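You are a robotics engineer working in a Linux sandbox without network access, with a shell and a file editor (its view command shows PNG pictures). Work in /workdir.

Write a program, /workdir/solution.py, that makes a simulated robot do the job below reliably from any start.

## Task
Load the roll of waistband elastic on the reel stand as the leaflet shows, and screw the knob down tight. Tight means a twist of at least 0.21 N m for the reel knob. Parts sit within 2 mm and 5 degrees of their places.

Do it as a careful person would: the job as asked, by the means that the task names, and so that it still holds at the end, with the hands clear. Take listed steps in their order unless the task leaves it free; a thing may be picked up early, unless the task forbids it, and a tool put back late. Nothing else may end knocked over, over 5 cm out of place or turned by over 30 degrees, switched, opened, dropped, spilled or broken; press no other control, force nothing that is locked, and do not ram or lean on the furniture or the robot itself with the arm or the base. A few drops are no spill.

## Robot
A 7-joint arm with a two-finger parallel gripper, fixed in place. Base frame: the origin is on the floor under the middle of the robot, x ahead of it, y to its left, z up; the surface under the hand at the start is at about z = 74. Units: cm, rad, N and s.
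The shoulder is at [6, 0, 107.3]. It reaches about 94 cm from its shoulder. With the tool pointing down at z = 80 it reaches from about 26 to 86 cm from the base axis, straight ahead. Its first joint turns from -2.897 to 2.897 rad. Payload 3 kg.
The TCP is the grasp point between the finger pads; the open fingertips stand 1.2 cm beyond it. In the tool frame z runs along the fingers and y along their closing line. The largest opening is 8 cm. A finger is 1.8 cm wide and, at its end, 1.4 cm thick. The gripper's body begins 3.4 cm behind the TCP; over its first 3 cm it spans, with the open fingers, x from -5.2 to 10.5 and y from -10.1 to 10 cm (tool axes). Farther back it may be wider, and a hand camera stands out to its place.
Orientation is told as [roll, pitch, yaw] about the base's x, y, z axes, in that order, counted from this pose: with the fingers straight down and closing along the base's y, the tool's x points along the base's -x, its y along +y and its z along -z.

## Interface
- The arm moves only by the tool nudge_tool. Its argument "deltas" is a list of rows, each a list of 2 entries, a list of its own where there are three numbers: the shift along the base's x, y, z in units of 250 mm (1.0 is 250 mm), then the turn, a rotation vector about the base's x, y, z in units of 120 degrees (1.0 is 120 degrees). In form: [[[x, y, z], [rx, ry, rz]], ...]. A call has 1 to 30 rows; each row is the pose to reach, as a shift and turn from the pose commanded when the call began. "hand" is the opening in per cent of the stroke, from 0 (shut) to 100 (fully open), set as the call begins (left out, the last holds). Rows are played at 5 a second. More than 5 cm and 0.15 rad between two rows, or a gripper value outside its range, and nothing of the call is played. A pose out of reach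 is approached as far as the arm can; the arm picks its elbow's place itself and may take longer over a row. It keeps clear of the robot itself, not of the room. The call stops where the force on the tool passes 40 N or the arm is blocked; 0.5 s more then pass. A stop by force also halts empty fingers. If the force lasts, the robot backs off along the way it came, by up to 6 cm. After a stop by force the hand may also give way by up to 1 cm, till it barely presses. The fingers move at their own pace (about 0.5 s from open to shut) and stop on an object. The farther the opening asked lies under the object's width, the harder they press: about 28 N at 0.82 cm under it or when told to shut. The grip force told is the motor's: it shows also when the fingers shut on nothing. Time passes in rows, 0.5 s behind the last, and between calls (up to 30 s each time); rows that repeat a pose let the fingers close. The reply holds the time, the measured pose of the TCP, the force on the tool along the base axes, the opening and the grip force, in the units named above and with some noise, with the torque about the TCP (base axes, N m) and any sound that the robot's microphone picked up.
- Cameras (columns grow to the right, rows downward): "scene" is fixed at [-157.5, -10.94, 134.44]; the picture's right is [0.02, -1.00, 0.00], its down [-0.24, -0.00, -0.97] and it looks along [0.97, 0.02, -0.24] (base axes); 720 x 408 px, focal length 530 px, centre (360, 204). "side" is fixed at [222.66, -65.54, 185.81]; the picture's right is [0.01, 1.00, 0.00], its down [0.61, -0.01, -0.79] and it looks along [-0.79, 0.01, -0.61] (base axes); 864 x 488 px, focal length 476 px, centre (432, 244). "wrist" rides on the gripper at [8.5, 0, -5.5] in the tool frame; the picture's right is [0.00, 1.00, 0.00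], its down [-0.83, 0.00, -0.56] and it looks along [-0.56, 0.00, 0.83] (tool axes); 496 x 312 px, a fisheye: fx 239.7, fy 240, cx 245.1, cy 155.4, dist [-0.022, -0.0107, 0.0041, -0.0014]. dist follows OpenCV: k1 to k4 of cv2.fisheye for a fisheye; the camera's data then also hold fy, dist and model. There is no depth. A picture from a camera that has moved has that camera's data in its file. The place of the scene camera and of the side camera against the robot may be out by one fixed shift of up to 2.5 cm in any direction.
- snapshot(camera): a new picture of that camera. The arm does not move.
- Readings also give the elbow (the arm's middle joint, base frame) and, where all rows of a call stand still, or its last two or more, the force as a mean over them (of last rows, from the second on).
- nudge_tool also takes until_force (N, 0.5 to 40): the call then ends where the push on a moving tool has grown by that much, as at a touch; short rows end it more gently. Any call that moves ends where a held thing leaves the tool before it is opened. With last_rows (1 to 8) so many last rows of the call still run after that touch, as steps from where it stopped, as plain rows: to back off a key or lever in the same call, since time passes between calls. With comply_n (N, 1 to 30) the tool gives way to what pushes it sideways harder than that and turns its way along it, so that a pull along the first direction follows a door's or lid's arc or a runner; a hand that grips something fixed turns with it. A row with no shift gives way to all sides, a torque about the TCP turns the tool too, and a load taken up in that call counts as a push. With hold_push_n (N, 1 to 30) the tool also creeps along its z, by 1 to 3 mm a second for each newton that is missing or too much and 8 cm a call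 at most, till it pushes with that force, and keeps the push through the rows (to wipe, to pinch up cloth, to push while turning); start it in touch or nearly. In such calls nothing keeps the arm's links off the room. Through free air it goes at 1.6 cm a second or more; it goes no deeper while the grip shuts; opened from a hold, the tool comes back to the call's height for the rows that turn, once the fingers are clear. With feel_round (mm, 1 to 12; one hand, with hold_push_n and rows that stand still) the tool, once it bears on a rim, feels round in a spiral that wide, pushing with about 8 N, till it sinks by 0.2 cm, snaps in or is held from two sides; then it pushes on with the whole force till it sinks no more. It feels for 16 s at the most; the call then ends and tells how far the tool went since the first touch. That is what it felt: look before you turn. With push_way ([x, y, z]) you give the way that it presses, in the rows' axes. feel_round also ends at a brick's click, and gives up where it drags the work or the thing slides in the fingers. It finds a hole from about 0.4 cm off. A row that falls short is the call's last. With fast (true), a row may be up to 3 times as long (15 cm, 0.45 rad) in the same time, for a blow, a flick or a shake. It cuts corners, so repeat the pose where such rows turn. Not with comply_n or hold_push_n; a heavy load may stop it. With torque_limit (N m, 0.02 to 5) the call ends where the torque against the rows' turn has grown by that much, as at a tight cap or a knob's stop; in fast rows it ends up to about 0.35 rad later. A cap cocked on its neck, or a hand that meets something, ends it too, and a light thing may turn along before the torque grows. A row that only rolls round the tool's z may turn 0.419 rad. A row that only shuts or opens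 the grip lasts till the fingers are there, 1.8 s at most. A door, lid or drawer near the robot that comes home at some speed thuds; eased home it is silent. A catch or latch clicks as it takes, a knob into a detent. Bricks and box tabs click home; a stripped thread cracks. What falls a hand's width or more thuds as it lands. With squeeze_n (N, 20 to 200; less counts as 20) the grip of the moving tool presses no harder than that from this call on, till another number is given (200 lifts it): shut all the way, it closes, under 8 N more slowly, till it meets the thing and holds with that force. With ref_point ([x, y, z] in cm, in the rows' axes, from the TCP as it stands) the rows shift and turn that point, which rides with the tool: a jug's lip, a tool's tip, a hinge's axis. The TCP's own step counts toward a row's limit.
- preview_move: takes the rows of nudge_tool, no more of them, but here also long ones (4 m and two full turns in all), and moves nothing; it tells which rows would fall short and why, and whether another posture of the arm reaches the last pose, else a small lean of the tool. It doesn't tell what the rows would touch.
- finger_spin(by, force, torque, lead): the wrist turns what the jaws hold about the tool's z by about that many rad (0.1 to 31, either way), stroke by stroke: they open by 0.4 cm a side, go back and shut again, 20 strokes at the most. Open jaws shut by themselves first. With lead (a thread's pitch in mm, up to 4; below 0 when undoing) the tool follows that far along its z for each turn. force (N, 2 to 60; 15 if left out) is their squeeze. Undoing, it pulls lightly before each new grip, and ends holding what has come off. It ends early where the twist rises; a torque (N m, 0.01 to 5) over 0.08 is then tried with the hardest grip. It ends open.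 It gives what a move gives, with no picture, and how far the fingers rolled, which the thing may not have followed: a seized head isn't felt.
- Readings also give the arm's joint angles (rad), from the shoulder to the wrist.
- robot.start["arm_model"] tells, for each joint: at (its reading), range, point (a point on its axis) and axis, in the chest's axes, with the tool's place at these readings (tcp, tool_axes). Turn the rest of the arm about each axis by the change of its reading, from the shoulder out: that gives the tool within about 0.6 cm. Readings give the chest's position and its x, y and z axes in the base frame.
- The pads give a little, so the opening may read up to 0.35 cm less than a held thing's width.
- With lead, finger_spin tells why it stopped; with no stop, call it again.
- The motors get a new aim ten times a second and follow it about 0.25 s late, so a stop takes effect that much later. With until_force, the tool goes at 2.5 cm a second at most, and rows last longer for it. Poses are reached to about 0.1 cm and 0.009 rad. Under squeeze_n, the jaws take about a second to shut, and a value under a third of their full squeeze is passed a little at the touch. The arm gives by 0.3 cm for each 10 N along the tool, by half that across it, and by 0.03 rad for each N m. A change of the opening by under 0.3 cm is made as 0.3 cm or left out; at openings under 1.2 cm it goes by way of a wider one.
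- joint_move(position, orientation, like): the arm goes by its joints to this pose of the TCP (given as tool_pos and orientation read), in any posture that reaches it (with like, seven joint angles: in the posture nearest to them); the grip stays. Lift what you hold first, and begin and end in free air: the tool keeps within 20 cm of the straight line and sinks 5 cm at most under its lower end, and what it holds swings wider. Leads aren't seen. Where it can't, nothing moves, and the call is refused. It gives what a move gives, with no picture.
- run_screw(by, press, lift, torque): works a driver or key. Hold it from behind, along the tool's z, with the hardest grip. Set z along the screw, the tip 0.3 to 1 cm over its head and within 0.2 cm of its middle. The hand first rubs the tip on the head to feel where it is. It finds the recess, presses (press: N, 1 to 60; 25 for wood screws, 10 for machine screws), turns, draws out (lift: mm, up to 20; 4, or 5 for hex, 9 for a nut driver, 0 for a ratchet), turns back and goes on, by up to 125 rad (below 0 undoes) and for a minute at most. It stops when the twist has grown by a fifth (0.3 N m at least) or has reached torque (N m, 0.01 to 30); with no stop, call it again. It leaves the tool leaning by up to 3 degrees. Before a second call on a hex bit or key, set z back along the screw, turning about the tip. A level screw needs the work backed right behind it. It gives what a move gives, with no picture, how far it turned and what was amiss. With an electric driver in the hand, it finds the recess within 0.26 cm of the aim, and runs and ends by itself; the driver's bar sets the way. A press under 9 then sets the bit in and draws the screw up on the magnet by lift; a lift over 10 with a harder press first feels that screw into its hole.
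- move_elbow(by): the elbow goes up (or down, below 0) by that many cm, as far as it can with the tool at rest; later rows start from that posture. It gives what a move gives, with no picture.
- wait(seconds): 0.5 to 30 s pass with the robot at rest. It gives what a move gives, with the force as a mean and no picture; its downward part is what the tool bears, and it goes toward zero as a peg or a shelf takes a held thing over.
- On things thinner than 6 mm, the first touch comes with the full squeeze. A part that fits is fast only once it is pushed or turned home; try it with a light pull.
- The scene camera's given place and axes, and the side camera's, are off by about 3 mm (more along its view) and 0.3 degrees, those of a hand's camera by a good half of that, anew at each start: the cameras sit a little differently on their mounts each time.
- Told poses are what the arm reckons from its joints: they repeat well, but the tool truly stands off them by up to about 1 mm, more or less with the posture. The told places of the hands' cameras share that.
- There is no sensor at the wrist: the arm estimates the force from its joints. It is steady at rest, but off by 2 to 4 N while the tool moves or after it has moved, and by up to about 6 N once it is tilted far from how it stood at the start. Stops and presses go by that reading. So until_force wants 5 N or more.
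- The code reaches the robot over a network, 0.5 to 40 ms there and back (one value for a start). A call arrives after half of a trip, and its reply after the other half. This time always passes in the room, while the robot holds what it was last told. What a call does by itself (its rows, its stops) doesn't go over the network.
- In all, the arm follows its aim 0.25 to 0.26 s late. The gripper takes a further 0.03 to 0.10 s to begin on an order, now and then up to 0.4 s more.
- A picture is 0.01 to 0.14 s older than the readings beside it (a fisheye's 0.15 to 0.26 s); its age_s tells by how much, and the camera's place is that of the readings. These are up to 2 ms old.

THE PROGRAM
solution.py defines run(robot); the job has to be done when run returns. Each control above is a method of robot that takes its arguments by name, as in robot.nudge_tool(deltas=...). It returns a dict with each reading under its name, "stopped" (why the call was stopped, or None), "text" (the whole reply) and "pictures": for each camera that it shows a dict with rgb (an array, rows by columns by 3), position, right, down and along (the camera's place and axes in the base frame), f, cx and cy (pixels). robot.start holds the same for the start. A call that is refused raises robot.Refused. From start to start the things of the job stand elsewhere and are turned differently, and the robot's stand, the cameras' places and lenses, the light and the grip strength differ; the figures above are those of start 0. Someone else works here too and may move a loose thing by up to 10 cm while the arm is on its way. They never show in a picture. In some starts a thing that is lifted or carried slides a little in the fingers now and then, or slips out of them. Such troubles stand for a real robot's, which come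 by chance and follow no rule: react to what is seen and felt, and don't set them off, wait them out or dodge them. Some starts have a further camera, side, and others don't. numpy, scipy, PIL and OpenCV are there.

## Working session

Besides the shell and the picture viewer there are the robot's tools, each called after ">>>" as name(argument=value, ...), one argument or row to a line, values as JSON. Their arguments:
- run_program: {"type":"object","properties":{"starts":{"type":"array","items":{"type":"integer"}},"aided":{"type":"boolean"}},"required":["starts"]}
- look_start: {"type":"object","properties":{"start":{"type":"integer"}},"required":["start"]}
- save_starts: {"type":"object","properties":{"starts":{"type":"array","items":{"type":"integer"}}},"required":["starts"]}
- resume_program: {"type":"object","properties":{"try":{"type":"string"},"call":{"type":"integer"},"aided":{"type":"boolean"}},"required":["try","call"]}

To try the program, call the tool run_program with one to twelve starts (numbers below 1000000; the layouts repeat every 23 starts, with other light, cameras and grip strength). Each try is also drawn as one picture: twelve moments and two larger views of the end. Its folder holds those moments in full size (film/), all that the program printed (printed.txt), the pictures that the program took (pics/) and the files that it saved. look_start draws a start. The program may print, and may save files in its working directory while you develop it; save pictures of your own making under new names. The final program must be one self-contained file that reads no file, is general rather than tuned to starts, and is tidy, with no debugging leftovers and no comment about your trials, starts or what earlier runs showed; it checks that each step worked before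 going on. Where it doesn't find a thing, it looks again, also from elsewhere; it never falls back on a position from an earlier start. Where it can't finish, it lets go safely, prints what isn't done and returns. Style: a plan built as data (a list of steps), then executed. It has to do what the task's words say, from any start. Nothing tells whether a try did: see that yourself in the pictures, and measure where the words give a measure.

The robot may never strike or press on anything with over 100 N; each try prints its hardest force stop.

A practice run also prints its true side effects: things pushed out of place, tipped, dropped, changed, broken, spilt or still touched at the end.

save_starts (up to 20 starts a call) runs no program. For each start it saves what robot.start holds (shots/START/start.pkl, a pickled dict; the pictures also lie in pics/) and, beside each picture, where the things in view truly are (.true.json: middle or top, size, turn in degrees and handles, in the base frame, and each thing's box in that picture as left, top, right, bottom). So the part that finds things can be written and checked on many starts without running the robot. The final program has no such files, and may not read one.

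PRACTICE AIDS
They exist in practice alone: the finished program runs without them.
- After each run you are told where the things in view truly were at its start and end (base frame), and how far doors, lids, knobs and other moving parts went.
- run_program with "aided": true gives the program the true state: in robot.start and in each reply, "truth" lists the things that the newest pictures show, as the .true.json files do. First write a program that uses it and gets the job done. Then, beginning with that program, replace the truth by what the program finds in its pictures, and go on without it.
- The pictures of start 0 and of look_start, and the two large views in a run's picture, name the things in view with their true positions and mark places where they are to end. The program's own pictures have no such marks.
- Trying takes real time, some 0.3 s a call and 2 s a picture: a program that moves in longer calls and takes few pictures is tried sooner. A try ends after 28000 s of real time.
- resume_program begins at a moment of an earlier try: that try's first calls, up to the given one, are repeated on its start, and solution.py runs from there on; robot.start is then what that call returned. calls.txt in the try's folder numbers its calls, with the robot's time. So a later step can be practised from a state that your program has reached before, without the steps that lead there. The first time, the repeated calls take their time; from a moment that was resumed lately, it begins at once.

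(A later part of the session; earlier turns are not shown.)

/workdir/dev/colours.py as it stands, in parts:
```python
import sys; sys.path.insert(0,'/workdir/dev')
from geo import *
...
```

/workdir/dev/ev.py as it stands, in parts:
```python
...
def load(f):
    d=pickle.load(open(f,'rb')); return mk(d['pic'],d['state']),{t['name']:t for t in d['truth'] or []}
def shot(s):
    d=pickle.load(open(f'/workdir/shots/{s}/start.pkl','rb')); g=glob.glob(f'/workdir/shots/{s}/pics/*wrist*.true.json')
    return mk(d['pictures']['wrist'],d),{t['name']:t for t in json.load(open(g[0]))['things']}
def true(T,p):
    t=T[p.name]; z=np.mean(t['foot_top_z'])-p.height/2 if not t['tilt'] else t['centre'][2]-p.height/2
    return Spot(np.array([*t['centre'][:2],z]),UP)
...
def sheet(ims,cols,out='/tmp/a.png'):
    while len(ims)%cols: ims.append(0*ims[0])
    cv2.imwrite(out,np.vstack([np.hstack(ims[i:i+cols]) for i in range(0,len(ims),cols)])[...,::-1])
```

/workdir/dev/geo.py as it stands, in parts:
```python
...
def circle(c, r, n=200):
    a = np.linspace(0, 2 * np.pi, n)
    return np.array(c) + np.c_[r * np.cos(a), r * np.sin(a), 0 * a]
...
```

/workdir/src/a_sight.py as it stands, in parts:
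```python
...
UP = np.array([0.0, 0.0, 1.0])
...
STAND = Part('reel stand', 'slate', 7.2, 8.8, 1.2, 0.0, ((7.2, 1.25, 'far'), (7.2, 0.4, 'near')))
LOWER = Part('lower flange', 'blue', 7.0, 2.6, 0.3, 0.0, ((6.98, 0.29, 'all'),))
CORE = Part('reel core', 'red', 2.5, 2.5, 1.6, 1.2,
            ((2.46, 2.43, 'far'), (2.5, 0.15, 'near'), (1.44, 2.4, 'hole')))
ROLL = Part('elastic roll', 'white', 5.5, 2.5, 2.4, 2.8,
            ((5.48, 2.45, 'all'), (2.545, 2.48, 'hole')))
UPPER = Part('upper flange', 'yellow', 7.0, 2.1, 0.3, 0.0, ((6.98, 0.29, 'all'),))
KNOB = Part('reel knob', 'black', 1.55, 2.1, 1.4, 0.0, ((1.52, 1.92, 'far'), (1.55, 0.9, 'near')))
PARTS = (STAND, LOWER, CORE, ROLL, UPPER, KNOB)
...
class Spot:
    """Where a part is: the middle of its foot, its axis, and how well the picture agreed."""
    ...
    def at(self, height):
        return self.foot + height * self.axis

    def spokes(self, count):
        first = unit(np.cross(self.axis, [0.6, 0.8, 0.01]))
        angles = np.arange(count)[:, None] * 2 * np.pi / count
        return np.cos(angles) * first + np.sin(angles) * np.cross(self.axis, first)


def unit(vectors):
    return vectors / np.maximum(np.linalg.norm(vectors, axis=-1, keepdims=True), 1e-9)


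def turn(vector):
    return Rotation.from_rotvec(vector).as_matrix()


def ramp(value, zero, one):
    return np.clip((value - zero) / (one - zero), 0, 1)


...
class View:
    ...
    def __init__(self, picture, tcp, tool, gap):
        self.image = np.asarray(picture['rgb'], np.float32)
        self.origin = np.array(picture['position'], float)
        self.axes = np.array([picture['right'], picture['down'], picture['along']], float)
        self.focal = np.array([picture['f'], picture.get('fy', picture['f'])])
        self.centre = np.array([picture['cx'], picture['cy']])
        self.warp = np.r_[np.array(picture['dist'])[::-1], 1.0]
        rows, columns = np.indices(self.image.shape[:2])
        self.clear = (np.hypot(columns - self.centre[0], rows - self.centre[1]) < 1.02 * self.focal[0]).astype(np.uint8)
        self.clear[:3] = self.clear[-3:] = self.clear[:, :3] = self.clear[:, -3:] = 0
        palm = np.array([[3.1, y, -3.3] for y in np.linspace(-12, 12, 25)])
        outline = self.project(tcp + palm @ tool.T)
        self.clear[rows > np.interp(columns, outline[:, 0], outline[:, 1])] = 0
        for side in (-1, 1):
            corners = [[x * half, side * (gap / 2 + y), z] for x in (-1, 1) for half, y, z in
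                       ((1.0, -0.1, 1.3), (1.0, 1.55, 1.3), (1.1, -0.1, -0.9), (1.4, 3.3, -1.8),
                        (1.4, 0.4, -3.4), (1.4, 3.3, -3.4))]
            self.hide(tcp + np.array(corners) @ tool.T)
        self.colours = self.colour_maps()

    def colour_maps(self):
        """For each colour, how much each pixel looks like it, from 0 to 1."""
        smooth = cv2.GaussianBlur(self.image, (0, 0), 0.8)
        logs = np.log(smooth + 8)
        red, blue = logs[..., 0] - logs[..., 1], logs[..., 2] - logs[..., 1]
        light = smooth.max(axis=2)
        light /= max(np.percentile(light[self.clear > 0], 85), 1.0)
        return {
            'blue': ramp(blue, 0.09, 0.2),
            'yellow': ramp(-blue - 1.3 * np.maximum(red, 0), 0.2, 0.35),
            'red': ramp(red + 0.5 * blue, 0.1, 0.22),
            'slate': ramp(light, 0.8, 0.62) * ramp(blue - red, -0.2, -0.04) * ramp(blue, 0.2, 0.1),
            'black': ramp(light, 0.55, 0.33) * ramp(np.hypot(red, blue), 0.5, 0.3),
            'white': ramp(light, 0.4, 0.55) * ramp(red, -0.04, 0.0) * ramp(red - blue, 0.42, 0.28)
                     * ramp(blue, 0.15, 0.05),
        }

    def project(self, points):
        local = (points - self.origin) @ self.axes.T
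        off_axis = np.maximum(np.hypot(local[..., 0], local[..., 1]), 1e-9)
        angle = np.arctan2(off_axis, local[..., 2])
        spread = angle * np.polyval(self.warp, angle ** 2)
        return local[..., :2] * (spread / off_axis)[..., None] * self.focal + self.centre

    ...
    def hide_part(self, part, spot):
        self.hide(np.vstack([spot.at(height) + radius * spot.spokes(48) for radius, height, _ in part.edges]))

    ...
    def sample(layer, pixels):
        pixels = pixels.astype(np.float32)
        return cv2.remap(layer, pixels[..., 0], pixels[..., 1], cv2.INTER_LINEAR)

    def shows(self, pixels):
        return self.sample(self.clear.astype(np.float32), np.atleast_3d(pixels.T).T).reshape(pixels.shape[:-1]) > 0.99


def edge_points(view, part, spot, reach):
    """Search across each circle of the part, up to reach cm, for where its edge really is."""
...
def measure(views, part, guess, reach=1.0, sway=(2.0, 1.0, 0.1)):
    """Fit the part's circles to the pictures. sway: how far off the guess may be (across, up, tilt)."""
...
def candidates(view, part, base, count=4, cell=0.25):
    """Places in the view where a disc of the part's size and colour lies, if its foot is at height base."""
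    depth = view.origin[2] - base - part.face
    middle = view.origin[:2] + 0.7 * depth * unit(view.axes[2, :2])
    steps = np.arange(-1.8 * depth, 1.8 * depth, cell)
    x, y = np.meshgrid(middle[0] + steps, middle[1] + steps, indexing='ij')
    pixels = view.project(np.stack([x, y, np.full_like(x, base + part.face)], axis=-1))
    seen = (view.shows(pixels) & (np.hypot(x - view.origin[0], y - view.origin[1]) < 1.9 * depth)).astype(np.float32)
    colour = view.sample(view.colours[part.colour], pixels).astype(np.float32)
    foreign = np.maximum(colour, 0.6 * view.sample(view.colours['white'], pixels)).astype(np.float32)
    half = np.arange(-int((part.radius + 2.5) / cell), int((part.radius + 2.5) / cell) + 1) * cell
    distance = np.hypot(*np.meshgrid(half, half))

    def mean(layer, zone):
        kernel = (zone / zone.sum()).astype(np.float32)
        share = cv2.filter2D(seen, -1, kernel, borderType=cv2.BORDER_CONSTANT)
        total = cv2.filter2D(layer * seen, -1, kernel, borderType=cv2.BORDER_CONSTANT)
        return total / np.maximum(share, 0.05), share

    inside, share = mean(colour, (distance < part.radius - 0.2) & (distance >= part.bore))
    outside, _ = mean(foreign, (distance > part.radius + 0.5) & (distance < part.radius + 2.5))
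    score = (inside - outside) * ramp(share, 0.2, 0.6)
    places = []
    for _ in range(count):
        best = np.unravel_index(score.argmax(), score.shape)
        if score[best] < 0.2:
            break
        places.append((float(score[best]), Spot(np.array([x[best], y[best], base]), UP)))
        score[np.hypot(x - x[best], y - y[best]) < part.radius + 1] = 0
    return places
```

View /tmp/a.png

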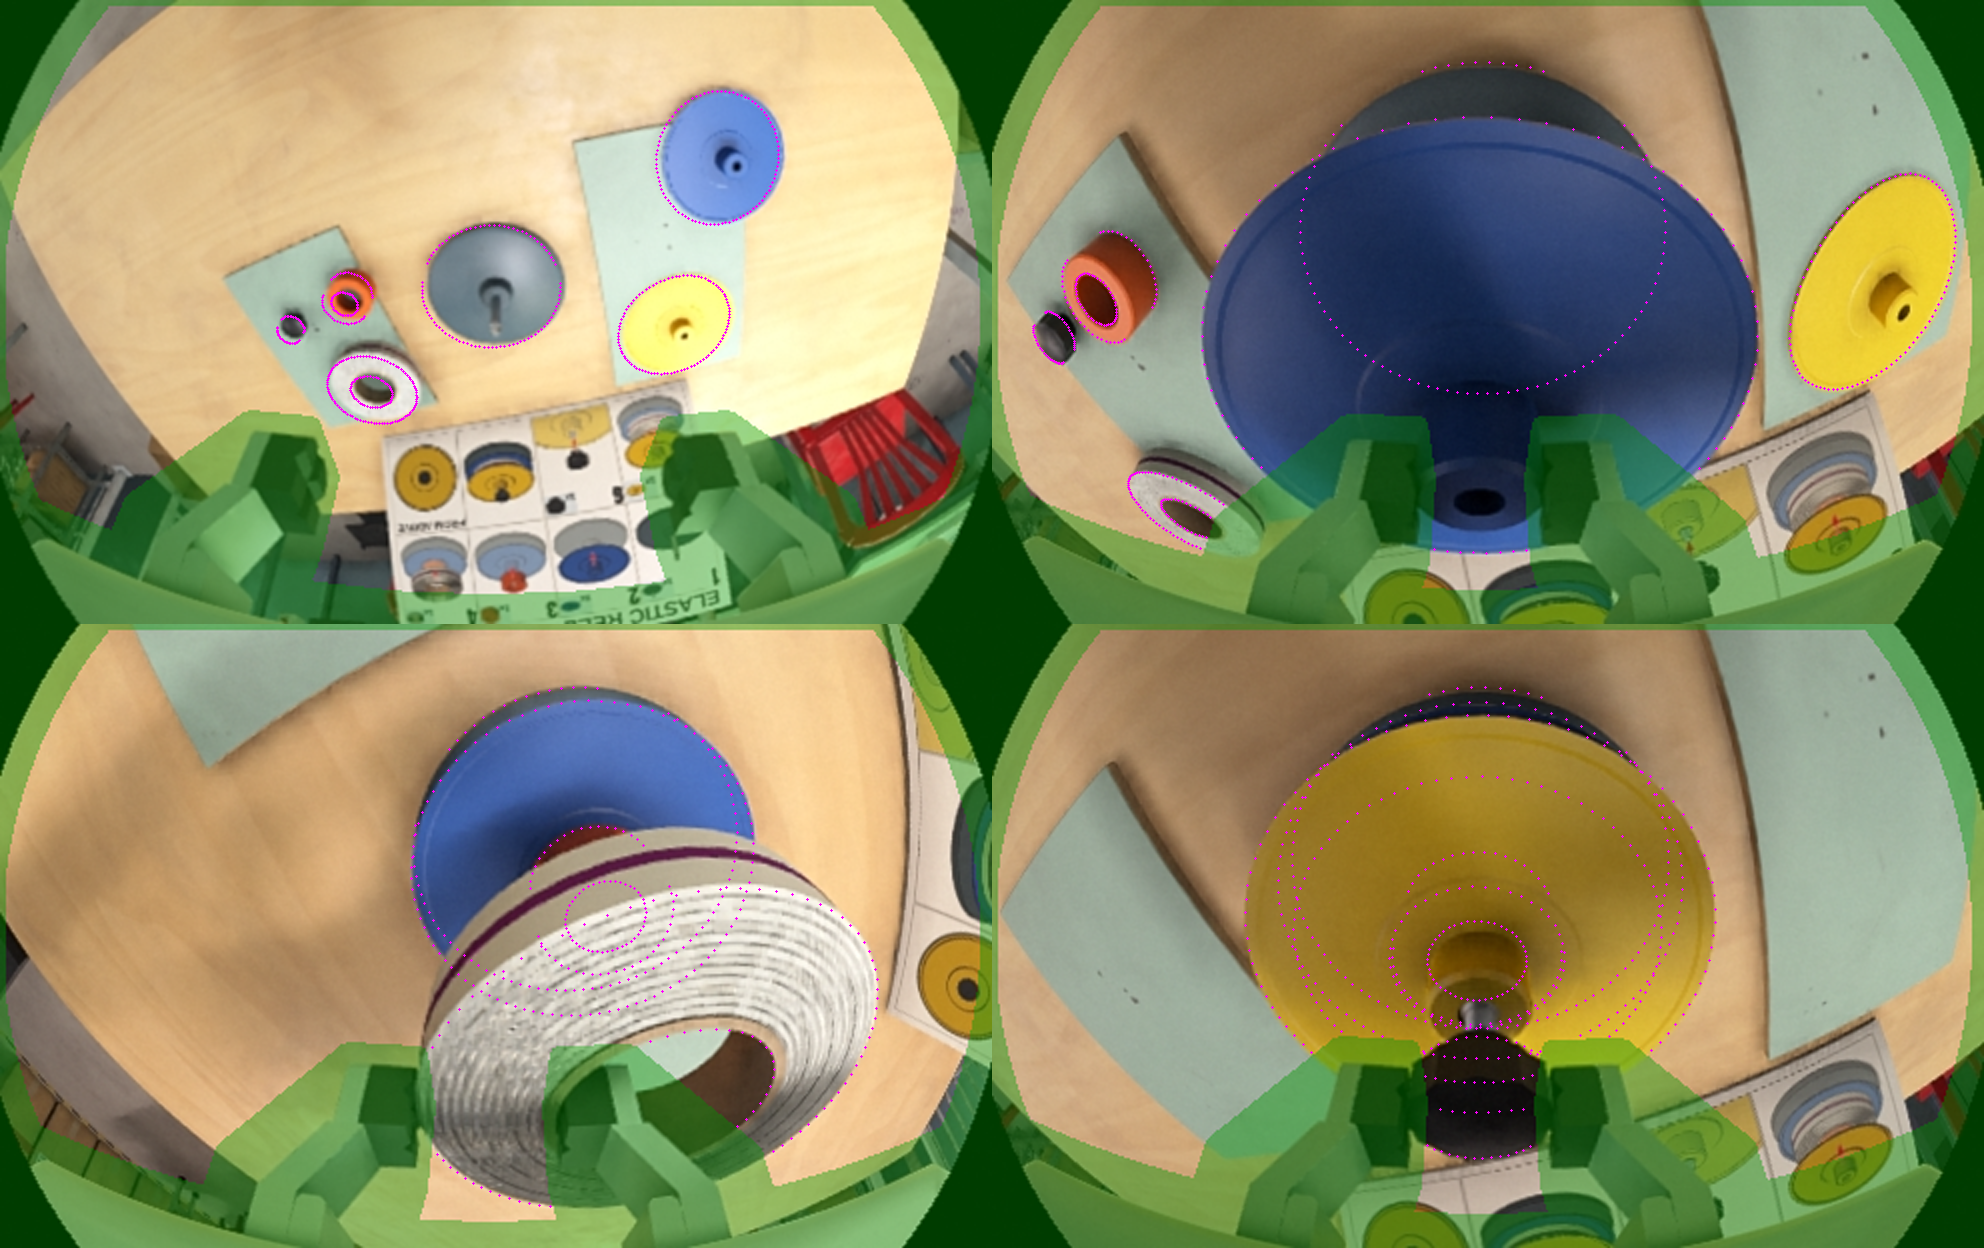

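```bash
cd /workdir; python3 - <<'EOF'
import re
s=open('src/a_sight.py').read()
s=s.replace("[[3.1, y, -3.3] for y in np.linspace(-12, 12, 25)]","[[2.6, y, -3.2] for y in np.linspace(-12, 12, 25)]")
s=s.replace("""((1.0, -0.1, 1.3), (1.0, 1.55, 1.3), (1.1, -0.1, -0.9), (1.4, 3.3, -1.8),
                        (1.4, 0.4, -3.4), (1.4, 3.3, -3.4))]""","""((0.7, 0.0, 1.1), (0.7, 1.3, 1.1), (0.9, 0.0, -0.7), (1.1, 0.9, -3.2), (1.1, 2.6, -3.2))]""")
s=s.replace("< 1.02 * self.focal[0]","< 1.05 * self.focal[0]")
s=s.replace("((5.48, 2.45, 'all'), (2.545, 2.48, 'hole'))","((5.48, 2.45, 'all'), (2.75, 2.48, 'hole'))")
open('src/a_sight.py','w').write(s)
EOF
cat > dev/bundle.py <<'EOF'
import sys; sys.path.insert(0,'/workdir/dev')
from ev import *
import copy, dataclasses
def corr(v,x):
    c=copy.copy(v); c.origin=v.origin+x[:3]@v.axes; c.axes=turn(x[3:6])@v.axes; return c
runs=sorted(glob.glob('/workdir/runs/009_*')); obs=[]; keys=[]
for ri,r in enumerate(runs):
    for f in sorted(glob.glob(r+'/snap_*')):
        if 'survey' in f or 'first' in f: continue
        v,T=load(f)
        for p in PARTS:
            if p.name not in T or T[p.name]['tilt']>0: continue
            if p is STAND and '61' in r[-2:]: continue
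            t=true(T,p)
            if np.linalg.norm(v.origin-t.foot)>24: continue
            s=measure([v],p,t,0.5,(1,.5,.02))
            if s.quality<0.6: continue
            k=(ri,p.name)
            if k not in [a for a,_ in keys]: keys.append((k,t.foot))
            for j,e in enumerate(p.edges):
                for view,h,arms,pix,ac,w,span in edge_points(v,dataclasses.replace(p,edges=(e,)),s,0):
                    a=unit(arms*[1,1,0]); obs.append((ri,v,[a for a,_ in keys].index(k),p,j,a[w>.5],pix[w>.5],ac[w>.5]))
E=[(p.name,j) for p in PARTS for j in range(len(p.edges))]
e0=np.array([e[:2] for p in PARTS for e in p.edges]); f0=np.array([f for _,f in keys]); n=len(runs)
def un(x): return x[:6*n].reshape(n,6), f0+x[6*n:6*n+3*len(keys)].reshape(-1,3), e0+x[6*n+3*len(keys):].reshape(-1,2)
def res(x,parts=False):
    C,F,e=un(x); out=[]
    for ri,v,k,p,j,a,pix,ac in obs:
        r,h=e[E.index((p.name,j))]
        out.append(((corr(v,C[ri]).project(F[k]+h*UP+r*a)-pix)*ac).sum(1))
    if parts: return out
    m=np.concatenate(out)/.4
    return np.r_[np.sign(m)*np.sqrt(np.log1p(m*m))*.4, ((F-f0)/[.06,.06,.04]).ravel(), (e-e0).ravel()/.3]
x=least_squares(res,np.zeros(6*n+3*len(keys)+2*len(E)),max_nfev=15).x
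C,F,e=un(x)
for r,c in zip(runs,C): print(r[-8:],c[:3].round(3),np.degrees(c[3:]).round(2))
pickle.dump(dict(zip(runs,C)),open('/workdir/dev/cams.pkl','wb'))
out=res(x,True)
for i,k in enumerate(E):
    m=np.concatenate([o for o,b in zip(out,obs) if (b[3].name,b[4])==k]); print(k,e[i].round(3),len(m),np.median(abs(m)).round(2),np.mean(abs(m)>1).round(2))
print((F-f0).std(0),(F-f0).mean(0))
EOF
time python3 dev/bundle.py
```

```text
_start46 [-0.085  0.241  0.092] [-0.53 -0.08  0.4 ]
_start48 [-0.159  0.343 -0.23 ] [-0.68  0.11  0.37]
_start56 [0.161 0.075 0.161] [-0.31  0.67  0.03]
_start59 [-0.127  0.321 -0.057] [-0.74 -0.26 -0.4 ]
_start61 [0.023 0.218 0.15 ] [-0.6  -0.32  0.85]
_start65 [ 0.221  0.158 -0.201] [-0.62  0.22 -0.29]
('reel stand', 0) [7.157 1.399] 753 0.27 0.1
('reel stand', 1) [7.155 1.176] 227 0.59 0.33
('lower flange', 0) [7.025 0.217] 1981 0.32 0.09
('reel core', 0) [2.5   2.423] 877 0.56 0.35
('reel core', 1) [2.476 0.131] 527 0.55 0.34
('reel core', 2) [1.446 2.439] 1501 0.64 0.38
('elastic roll', 0) [5.503 2.334] 880 0.33 0.08
('elastic roll', 1) [2.786 2.237] 474 0.63 0.31
('upper flange', 0) [6.791 0.846] 576 0.16 0.11
('reel knob', 0) [1.559 1.852] 735 0.61 0.32
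('reel knob', 1) [1.495 0.791] 383 0.76 0.39
[0.09314243 0.07534135 0.02877546] [0.00773674 0.01657237 0.00049149]
real	0m27.321s
user	0m30.064s
sys	0m0.514s
```

```bash
cd /workdir; cat > dev/det.py <<'EOF'
import sys; sys.path.insert(0,'/workdir/dev')
from ev import *
items=[(f[-35:],load(f)) for f in sorted(glob.glob('/workdir/runs/009_*/snap_*survey*'))]+[(s,shot(s)) for s in range(40)]
good={p.name:[] for p in PARTS}; bad={p.name:[] for p in PARTS}; t0=time.time()
for tag,(v,T) in items:
    for p in PARTS:
        hit=False
        for sc,s in candidates(v,p,74.4):
            r=np.hypot(s.foot[0]-6,s.foot[1])
            if not 30<r<93: continue
            m=measure([v],p,s,1.2,(2,.5,.03))
            ok=p.name in T and np.linalg.norm(m.foot[:2]-T[p.name]['centre'][:2])<2.5
            (good if ok else bad)[p.name].append((round(sc,2),round(m.quality,2),tag,m.foot.round(0).tolist())); hit|=ok
        if not hit and p.name in T and v.shows(v.project(true(T,p).at(1)[None]))[0]: print('missed',tag,p.name,v.project(true(T,p).at(1)).round())
print(time.time()-t0)
for p in PARTS:
    g=sorted(good[p.name],key=lambda x:x[0]*x[1]); b=sorted(bad[p.name],key=lambda x:-x[0]*x[1])
    print(p.name,len(g),'median',np.median([x[:2] for x in g],axis=0)); print('  worst true',[x[:3] for x in g[:6]]); print('  best false',b[:5])
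EOF
time python3 dev/det.py
```

```text
missed uns/009_start61/snap_003_survey.pkl elastic roll [ 50. 151.]
missed 1 reel knob [306. 271.]
missed 4 elastic roll [ 34. 184.]
missed 10 elastic roll [325. 265.]
missed 11 elastic roll [ 50. 206.]
missed 12 elastic roll [ 11. 154.]
missed 15 reel knob [161. 196.]
missed 17 elastic roll [ 20. 158.]
missed 23 elastic roll [454.  94.]
missed 26 elastic roll [ 22. 175.]
missed 27 elastic roll [ 13. 179.]
missed 28 reel knob [178. 177.]
missed 30 reel knob [313. 270.]
missed 34 reel core [ 17. 119.]
missed 34 elastic roll [ 30. 176.]
missed 36 elastic roll [ 38. 196.]
missed 36 reel knob [ 11. 152.]
missed 37 reel core [  7. 113.]
missed 39 elastic roll [ 15. 172.]
58.02305483818054
reel stand 57 median [0.88 0.94]
  worst true [(0.41, 0.21, 32), (0.4, 0.55, 28), (0.23, 0.97, 'uns/009_start61/snap_001_survey.pkl'), (0.25, 1.0, 'uns/009_start46/snap_001_survey.pkl'), (0.27, 0.99, 'uns/009_start61/snap_003_survey.pkl'), (0.31, 1.0, 'uns/009_start61/snap_002_survey.pkl')]
  best false [(0.47, 0.24, 1, [23.0, 67.0, 74.0]), (0.24, 0.25, 10, [50.0, 64.0, 74.0]), (0.25, 0.23, 14, [67.0, -56.0, 74.0]), (0.22, 0.22, 23, [43.0, 67.0, 74.0]), (0.2, 0.2, 12, [60.0, -53.0, 74.0])]
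lower flange 52 median [0.93 1.  ]
  worst true [(0.44, 0.26, 29), (0.34, 0.95, 'uns/009_start65/snap_003_survey.pkl'), (0.69, 0.94, 'uns/009_start61/snap_002_survey.pkl'), (0.68, 0.99, 'uns/009_start65/snap_002_survey.pkl'), (0.68, 1.0, 'uns/009_start46/snap_003_survey.pkl'), (0.71, 1.0, 28)]
  best false [(0.48, 0.14, 33, [5.0, 62.0, 74.0]), (0.24, 0.1, 'uns/009_start61/snap_001_survey.pkl', [54.0, -9.0, 74.0])]
reel core 67 median [0.73 0.98]
  worst true [(0.2, 0.47, 'uns/009_start59/snap_003_survey.pkl'), (0.63, 0.6, 1), (0.4, 0.96, 38), (0.45, 0.88, 0), (0.63, 0.63, 30), (0.7, 0.58, 12)]
  best false [(0.71, 0.81, 31, [36.0, 33.0, 75.0]), (0.8, 0.64, 4, [31.0, 36.0, 74.0]), (0.69, 0.71, 8, [36.0, 33.0, 75.0]), (0.68, 0.69, 36, [33.0, 27.0, 74.0]), (0.73, 0.61, 34, [36.0, 35.0, 74.0])]
elastic roll 40 median [0.83  0.885]
  worst true [(0.66, 0.5, 16), (0.37, 0.91, 18), (0.42, 0.89, 37), (0.47, 0.98, 3), (0.64, 0.77, 28), (0.63, 0.82, 'uns/009_start61/snap_002_survey.pkl')]
  best false [(0.63, 0.62, 2, [86.0, -9.0, 74.0]), (0.65, 0.51, 26, [80.0, -20.0, 74.0]), (0.61, 0.54, 17, [81.0, -13.0, 74.0]), (0.58, 0.56, 'uns/009_start56/snap_003_survey.pkl', [9.0, 91.0, 75.0]), (0.55, 0.58, 11, [81.0, -18.0, 74.0])]
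upper flange 53 median [0.85 0.98]
  worst true [(0.31, 0.98, 28), (0.54, 0.97, 'uns/009_start61/snap_003_survey.pkl'), (0.56, 1.0, 'uns/009_start61/snap_002_survey.pkl'), (0.64, 0.99, 37), (0.7, 0.97, 'uns/009_start65/snap_003_survey.pkl'), (0.71, 0.97, 'uns/009_start61/snap_001_survey.pkl')]
  best false [(0.42, 0.68, 4, [87.0, -31.0, 75.0]), (0.37, 0.57, 27, [87.0, -32.0, 74.0]), (0.34, 0.6, 34, [87.0, -31.0, 74.0]), (0.27, 0.68, 38, [93.0, -24.0, 74.0]), (0.32, 0.53, 13, [87.0, -36.0, 74.0])]
reel knob 50 median [0.845 1.   ]
  worst true [(0.52, 0.99, 38), (0.54, 0.99, 0), (0.54, 1.0, 34), (0.86, 0.66, 17), (0.64, 0.91, 4), (0.6, 0.99, 'uns/009_start61/snap_001_survey.pkl')]
  best false [(0.75, 0.97, 2, [63.0, -25.0, 75.0]), (0.71, 1.0, 30, [27.0, 65.0, 75.0]), (0.71, 0.96, 36, [65.0, -40.0, 75.0]), (0.74, 0.87, 'uns/009_start56/snap_003_survey.pkl', [-39.0, 24.0, 74.0]), (0.68, 0.94, 26, [59.0, -24.0, 75.0])]
real	0m59.597s
user	0m57.539s
sys	0m2.213s
```

```bash
cd /workdir; python3 - <<'EOF'
s=open('src/a_sight.py').read()
s=s.replace("""            'slate': ramp(light, 0.8, 0.62) * ramp(blue - red, -0.2, -0.04) * ramp(blue, 0.2, 0.1),""",
"""            'slate': ramp(light, 0.88, 0.66) * ramp(blue - red, -0.2, -0.04) * ramp(blue, 0.2, 0.1),""")
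s=s.replace("""                     * ramp(blue, 0.15, 0.05),
""","""                     * ramp(blue, 0.15, 0.05),
            'ground': ramp(light, 0.35, 0.55) * np.maximum(ramp(red, 0.0, -0.04), ramp(blue, -0.16, -0.26)),
""")
s=s.replace("""    foreign = np.maximum(colour, 0.6 * view.sample(view.colours['white'], pixels)).astype(np.float32)
""","""    ground = view.sample(view.colours['ground'], pixels).astype(np.float32)
""")
s=s.replace("""    outside, _ = mean(foreign, (distance > part.radius + 0.5) & (distance < part.radius + 2.5))
    score = (inside - outside) * ramp(share, 0.2, 0.6)
""","""    around = (distance > part.radius + 0.5) & (distance < part.radius + 2.5)
    score = (inside - mean(colour, around)[0]) * ramp(share, 0.2, 0.6) * (0.5 + 0.5 * mean(ground, around)[0])
""")
s=s.replace("if score[best] < 0.2:","if score[best] < 0.15:")
open('src/a_sight.py','w').write(s)
EOF
python3 dev/det.py 2>&1 | grep -v missed
cat > /tmp/t.py <<'EOF'
import sys; sys.path.insert(0,'/workdir/dev')
from ev import *
x=np.load('/workdir/runs/005_start20/cal.npy'); np.set_printoptions(precision=2,suppress=True)
def get(f):
    v,T=load(glob.glob('/workdir/runs/'+f+'*')[0]); v.origin=v.origin+x[:3]@v.axes; v.axes=turn(x[3:])@v.axes; return v,T
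def show(tag,v,T,p,sway,reach=.8):
    t=true(T,p); out=[]
    for d in ([0,0,0],[.4,-.3,.2],[-.4,.3,-.2]):
        d=np.array(d)*[1,1,sway[1]>.1]
        m=measure([v],p,Spot(t.foot+d,UP),reach,sway); out.append('%s %s q%.2f'%(m.foot-t.foot,np.degrees(m.axis[:2]),m.quality))
    print(tag,p.name[:9],*out); return m
for f,p,ref,hid in [('006_start20/snap_004',LOWER,STAND,[]),('006_start20/snap_005',LOWER,STAND,[]),('006_start20/snap_012',CORE,LOWER,[]),('006_start20/snap_013',CORE,LOWER,[]),('006_start20/snap_020',ROLL,LOWER,[CORE]),('006_start20/snap_021',ROLL,LOWER,[CORE]),('007_start20/snap_010',UPPER,LOWER,[ROLL]),('007_start20/snap_011',UPPER,LOWER,[ROLL]),('007_start20/snap_020',KNOB,UPPER,[]),('007_start20/snap_021',KNOB,UPPER,[])]:
    v,T=get(f); m=show(f[-8:],v,T,p,(.5,.5,.1) if p is not KNOB else (.3,.3,.03)); v.hide_part(p,m)
    for h in hid: v.hide_part(h,true(T,h))
    show('     ref',v,T,ref,(1,.03,.003))
    if p is UPPER: show('     ref',v,T,STAND,(1,.03,.003))
for f,p in [('006_start20/snap_008',LOWER),('006_start20/snap_016',CORE),('007_start20/snap_004',ROLL),('007_start20/snap_014',UPPER),('007_start20/snap_026',KNOB),('006_start20/snap_009',CORE),('006_start20/snap_010',CORE),('006_start20/snap_017',ROLL),('006_start20/snap_018',ROLL),('007_start20/snap_017',KNOB),('007_start20/snap_018',KNOB),('006_start20/snap_000',STAND)]:
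    v,T=get(f); show(f[-8:],v,T,p,(2,1,.1) if p is not KNOB else (1,.5,.03))
EOF
python3 /tmp/t.py
```

```text
72.25174760818481
reel stand 57 median [0.9  0.94]
  worst true [(0.42, 0.21, 32), (0.41, 0.55, 28), (0.59, 0.91, 37), (0.56, 0.99, 'uns/009_start61/snap_001_survey.pkl'), (0.62, 0.94, 24), (0.69, 0.91, 23)]
  best false [(0.34, 0.36, 39, [64.0, -38.0, 74.0]), (0.27, 0.42, 3, [66.0, -43.0, 74.0]), (0.47, 0.24, 1, [23.0, 67.0, 74.0]), (0.31, 0.35, 7, [50.0, 61.0, 74.0]), (0.27, 0.39, 18, [53.0, -53.0, 74.0])]
lower flange 52 median [0.96 1.  ]
  worst true [(0.52, 0.18, 29), (0.45, 1.0, 'uns/009_start65/snap_003_survey.pkl'), (0.75, 0.94, 'uns/009_start61/snap_002_survey.pkl'), (0.75, 0.99, 'uns/009_start65/snap_002_survey.pkl'), (0.8, 0.98, 'uns/009_start65/snap_001_survey.pkl'), (0.83, 0.95, 38)]
  best false [(0.52, 0.14, 33, [5.0, 62.0, 74.0]), (0.33, 0.09, 'uns/009_start61/snap_001_survey.pkl', [54.0, -9.0, 74.0])]
reel core 71 median [0.75 0.98]
  worst true [(0.65, 0.63, 30), (0.71, 0.58, 12), (0.69, 0.6, 1), (0.49, 0.88, 0), (0.59, 0.77, 1), (0.71, 0.65, 10)]
  best false [(0.61, 0.69, 36, [33.0, 27.0, 74.0]), (0.57, 0.71, 8, [36.0, 33.0, 75.0]), (0.6, 0.64, 4, [31.0, 36.0, 74.0]), (0.47, 0.81, 31, [36.0, 33.0, 75.0]), (0.49, 0.64, 'uns/009_start56/snap_003_survey.pkl', [-41.0, 40.0, 74.0])]
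elastic roll 42 median [0.735 0.875]
  worst true [(0.21, 0.54, 23), (0.33, 0.41, 18), (0.36, 0.52, 17), (0.62, 0.5, 16), (0.35, 0.89, 37), (0.38, 0.98, 3)]
  best false [(0.55, 0.62, 2, [86.0, -9.0, 74.0]), (0.57, 0.53, 26, [80.0, -21.0, 74.0]), (0.53, 0.56, 'uns/009_start56/snap_003_survey.pkl', [9.0, 91.0, 75.0]), (0.49, 0.58, 11, [81.0, -18.0, 74.0]), (0.49, 0.58, 25, [87.0, -32.0, 74.0])]
upper flange 53 median [0.91 0.98]
  worst true [(0.53, 0.98, 28), (0.64, 0.97, 'uns/009_start61/snap_003_survey.pkl'), (0.66, 1.0, 'uns/009_start61/snap_002_survey.pkl'), (0.76, 1.0, 0), (0.79, 0.97, 'uns/009_start65/snap_003_survey.pkl'), (0.84, 0.93, 21)]
  best false [(0.51, 0.75, 4, [87.0, -31.0, 75.0]), (0.47, 0.57, 27, [87.0, -32.0, 75.0]), (0.37, 0.68, 38, [93.0, -24.0, 74.0]), (0.43, 0.53, 13, [87.0, -36.0, 74.0]), (0.37, 0.6, 34, [87.0, -31.0, 74.0])]
reel knob 52 median [0.84 1.  ]
  worst true [(0.52, 0.98, 0), (0.83, 0.66, 17), (0.58, 0.99, 38), (0.64, 0.94, 28), (0.63, 1.0, 34), (0.64, 1.0, 15)]
  best false [(0.69, 0.97, 2, [63.0, -25.0, 75.0]), (0.62, 1.0, 30, [27.0, 65.0, 75.0]), (0.72, 0.83, 4, [63.0, -32.0, 75.0]), (0.62, 0.96, 36, [65.0, -40.0, 75.0]), (0.61, 0.97, 13, [90.0, -39.0, 75.0])]
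snap_004 lower fla [ 0.1   0.1  -0.14] [0.18 0.28] q0.97 [ 0.1   0.09 -0.14] [0.19 0.27] q0.97 [ 0.1   0.1  -0.14] [0.18 0.28] q0.97
     ref reel stan [0.16 0.1  0.  ] [ 0. -0.] q0.75 [0.16 0.1  0.  ] [ 0. -0.] q0.75 [0.16 0.1  0.  ] [ 0. -0.] q0.75
snap_005 lower fla [ 0.09  0.04 -0.15] [0.27 0.21] q0.99 [ 0.09  0.04 -0.15] [0.27 0.2 ] q0.99 [ 0.09  0.04 -0.15] [0.27 0.22] q0.99
     ref reel stan [0.2  0.05 0.01] [ 0.01 -0.01] q0.75 [0.2  0.05 0.01] [ 0.01 -0.01] q0.75 [0.2  0.05 0.01] [ 0.01 -0.01] q0.75
snap_012 reel core [ 0.16  0.   -0.12] [-0.1  -0.43] q0.99 [ 0.16  0.   -0.12] [-0.11 -0.43] q0.99 [ 0.16  0.   -0.11] [-0.1  -0.44] q0.99
     ref lower fla [ 0.08  0.   -0.05] [ 0.04 -0.02] q0.95 [ 0.08  0.   -0.05] [ 0.04 -0.02] q0.95 [ 0.08  0.   -0.05] [ 0.04 -0.02] q0.95
snap_013 reel core [ 0.09 -0.   -0.16] [ 0.13 -0.31] q0.98 [ 0.09 -0.01 -0.16] [ 0.12 -0.31] q0.98 [ 0.09 -0.   -0.16] [ 0.14 -0.31] q0.98
     ref lower fla [ 0.11  0.02 -0.08] [-0.01  0.  ] q0.98 [ 0.11  0.02 -0.08] [-0.01  0.  ] q0.98 [ 0.11  0.02 -0.08] [-0.01  0.  ] q0.98
snap_020 elastic r [ 0.04 -0.02 -0.21] [-0.33  0.27] q0.72 [ 0.04 -0.02 -0.21] [-0.33  0.28] q0.72 [-0.05  0.28 -0.21] [-1.06  2.54] q0.67
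     ref lower fla [ 0.1   0.02 -0.03] [-0.    0.03] q0.91 [ 0.1   0.02 -0.03] [-0.    0.03] q0.91 [ 0.1   0.02 -0.03] [-0.    0.03] q0.91
snap_021 elastic r [ 0.05 -0.04 -0.22] [-0.12  0.34] q0.71 [ 0.05 -0.04 -0.22] [-0.12  0.35] q0.71 [-0.03  0.26 -0.22] [-0.71  2.52] q0.69
     ref lower fla [ 0.05  0.04 -0.03] [0.01 0.04] q0.92 [ 0.05  0.04 -0.03] [0.01 0.04] q0.92 [ 0.05  0.04 -0.03] [0.01 0.04] q0.92
snap_010 upper fla [ 0.12  0.05 -0.15] [-0.21  0.18] q0.87 [ 0.12  0.05 -0.15] [-0.21  0.18] q0.87 [ 0.12  0.05 -0.15] [-0.21  0.18] q0.87
     ref lower fla [0.06 0.04 0.  ] [ 0.01 -0.01] q0.89 [0.06 0.04 0.  ] [ 0.01 -0.01] q0.89 [0.06 0.04 0.  ] [ 0.01 -0.01] q0.89
     ref reel stan [0.15 0.03 0.  ] [ 0. -0.] q0.56 [0.15 0.03 0.  ] [ 0. -0.] q0.56 [-0.4  0.3  0. ] [0. 0.] q0.00
snap_011 upper fla [ 0.1   0.03 -0.14] [-0.13  0.17] q0.93 [ 0.1   0.03 -0.14] [-0.13  0.16] q0.93 [ 0.1   0.04 -0.14] [-0.13  0.17] q0.93
     ref lower fla [ 0.03 -0.01 -0.  ] [-0.01  0.01] q0.86 [ 0.03 -0.01 -0.  ] [-0.01  0.01] q0.86 [ 0.03 -0.01 -0.  ] [-0.01  0.01] q0.86
     ref reel stan [0.15 0.04 0.  ] [ 0. -0.] q0.58 [0.15 0.04 0.  ] [ 0. -0.] q0.58 [-0.4  0.3  0. ] [0. 0.] q0.00
snap_020 reel knob [ 0.15 -0.01 -0.2 ] [-0.71  0.4 ] q0.78 [ 0.19 -0.03 -0.22] [-1.02  0.47] q0.79 [ 0.11  0.   -0.17] [-0.42  0.29] q0.77
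     ref upper fla [ 0.04 -0.03 -0.06] [0.08 0.  ] q1.00 [ 0.04 -0.03 -0.06] [0.08 0.  ] q1.00 [ 0.03 -0.03 -0.06] [0.08 0.  ] q1.00
snap_021 reel knob [ 0.12  0.04 -0.13] [-1.11 -0.51] q0.54 [ 0.22 -0.43 -0.13] [ 0.55 -0.33] q0.30 [ 0.    0.13 -0.06] [-0.34 -0.4 ] q0.43
     ref upper fla [ 0.06  0.   -0.08] [0.02 0.  ] q0.99 [ 0.06  0.   -0.08] [0.02 0.  ] q0.99 [ 0.06  0.   -0.08] [0.02 0.  ] q0.99
snap_008 lower fla [ 0.1   0.01 -0.14] [-0.08  0.04] q0.98 [ 0.1   0.01 -0.14] [-0.08  0.03] q0.98 [ 0.1   0.01 -0.14] [-0.08  0.04] q0.98
snap_016 reel core [ 0.07  0.07 -0.14] [-0.99 -1.72] q0.83 [ 0.07  0.07 -0.14] [-0.92 -1.58] q0.82 [ 0.07  0.07 -0.14] [-0.93 -1.6 ] q0.83
snap_004 elastic r [ 0.11  0.13 -0.17] [-0.28 -0.66] q0.73 [ 0.11  0.13 -0.17] [-0.28 -0.67] q0.73 [ 0.11  0.13 -0.17] [-0.29 -0.65] q0.73
snap_014 upper fla [ 0.07  0.01 -0.11] [0.01 0.15] q1.00 [ 0.07  0.01 -0.11] [0.01 0.15] q1.00 [ 0.07  0.01 -0.11] [0.01 0.15] q1.00
snap_026 reel knob [ 1.27  0.44 -1.55] [1.54 0.55] q0.61 [ 1.21  0.43 -1.49] [1.58 0.55] q0.63 [ 0.05  0.05 -0.12] [0.01 0.06] q0.63
snap_009 reel core [ 0.09  0.   -0.17] [-0.2  -0.12] q0.98 [ 0.09  0.   -0.17] [-0.2  -0.12] q0.98 [ 0.09  0.   -0.17] [-0.2  -0.13] q0.98
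snap_010 reel core [ 0.06 -0.04 -0.14] [-0.1 -0.2] q1.00 [-0.16  0.14  0.57] [-6.22  5.41] q0.62 [ 0.06 -0.04 -0.14] [-0.1 -0.2] q1.00
snap_017 elastic r [ 0.08  0.06 -0.26] [0.26 0.68] q0.69 [ 0.08  0.06 -0.26] [0.26 0.68] q0.69 [ 0.07  0.06 -0.26] [0.26 0.68] q0.69
snap_018 elastic r [ 0.07  0.03 -0.21] [-0.15  0.06] q0.68 [ 0.07  0.03 -0.21] [-0.15  0.06] q0.68 [ 0.12  0.3  -0.21] [0.26 2.47] q0.65
snap_017 reel knob [ 0.09  0.01 -0.16] [ 0.4  -0.33] q0.75 [ 0.09  0.01 -0.16] [ 0.41 -0.35] q0.75 [ 0.09  0.   -0.17] [ 0.37 -0.32] q0.75
snap_018 reel knob [ 0.12  0.01 -0.17] [ 0.62 -0.43] q0.70 [ 0.12  0.01 -0.17] [ 0.63 -0.45] q0.70 [ 0.12  0.01 -0.17] [ 0.59 -0.43] q0.70
snap_000 reel stan [ 0.47 -0.14 -0.18] [-0.43 -0.26] q1.00 [ 0.47 -0.14 -0.18] [-0.41 -0.27] q1.00 [ 0.47 -0.14 -0.18] [-0.44 -0.26] q1.00
```

```bash
cd /workdir; cat >> dev/ev.py <<'EOF'
def zoom(v,p,s,reach=0.0,size=600,pad=12):
    E=edge_points(v,p,s,reach); P=np.vstack([v.project(s.at(h)+r*s.spokes(24)) for r,h,_ in p.edges])
    c=(P.min(0)+P.max(0))/2; half=(P.max(0)-P.min(0)).max()/2+pad; k=size/(2*half)
    M=np.array([[k,0,size/2-k*c[0]],[0,k,size/2-k*c[1]]])
    im=v.image.copy(); im[v.clear==0]=im[v.clear==0]*0.7+[0,40,0]
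    im=cv2.warpAffine(im,M,(size,size),flags=cv2.INTER_CUBIC).clip(0,255).astype(np.uint8)
    f=lambda q: tuple((M@[*q,1]).round().astype(int))
    for view,h,arms,pix,ac,w,span in E:
        for q,e,ww in zip(v.project(s.at(h)+arms),pix,w):
            cv2.circle(im,f(q),1,(255,0,255),-1)
            if ww>0: cv2.circle(im,f(e),2,(0,255,0) if ww>.6 else (255,128,0),1)
    return im
EOF
cat > /tmp/t.py <<'EOF'
import sys; sys.path.insert(0,'/workdir/dev')
from ev import *
ims=[]
for f,p in [('006_start20/snap_017',ROLL),('006_start20/snap_020',ROLL),('007_start20/snap_004',ROLL),('007_start20/snap_026',KNOB),('007_start20/snap_020',KNOB),('007_start20/snap_018',KNOB)]:
    v,T=load(glob.glob('/workdir/runs/'+f+'*')[0]); t=true(T,p); m=measure([v],p,t,.3,(.5,.5,.03)); print(m.foot-t.foot,m.axis,m.quality); ims.append(zoom(v,p,m,.2))
sheet(ims,3)
EOF
python3 /tmp/t.py
```

```text
[ 0.04187254  0.10658113 -0.0642452 ] [-4.18524396e-03 -8.60846599e-04  9.99990871e-01] 0.772321967902525
[ 0.01024616  0.04317243 -0.04911786] [-0.0050213   0.00737319  0.99996021] 0.718891350233794
[ 0.06732359  0.16580045 -0.01879128] [-0.00256953 -0.00746571  0.99996883] 0.7378355928340484
[ 0.04391272 -0.01012733  0.04002897] [-1.05493360e-05  9.37059606e-04  9.99999561e-01] 0.6301459181012152
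[ 0.11065433 -0.04991874 -0.05271034] [-0.01777467  0.00910102  0.9998006 ] 0.7859517828994764
[ 0.06324942 -0.00580387 -0.01530888] [ 0.0096168  -0.00687982  0.99993009] 0.7023211705578162
```

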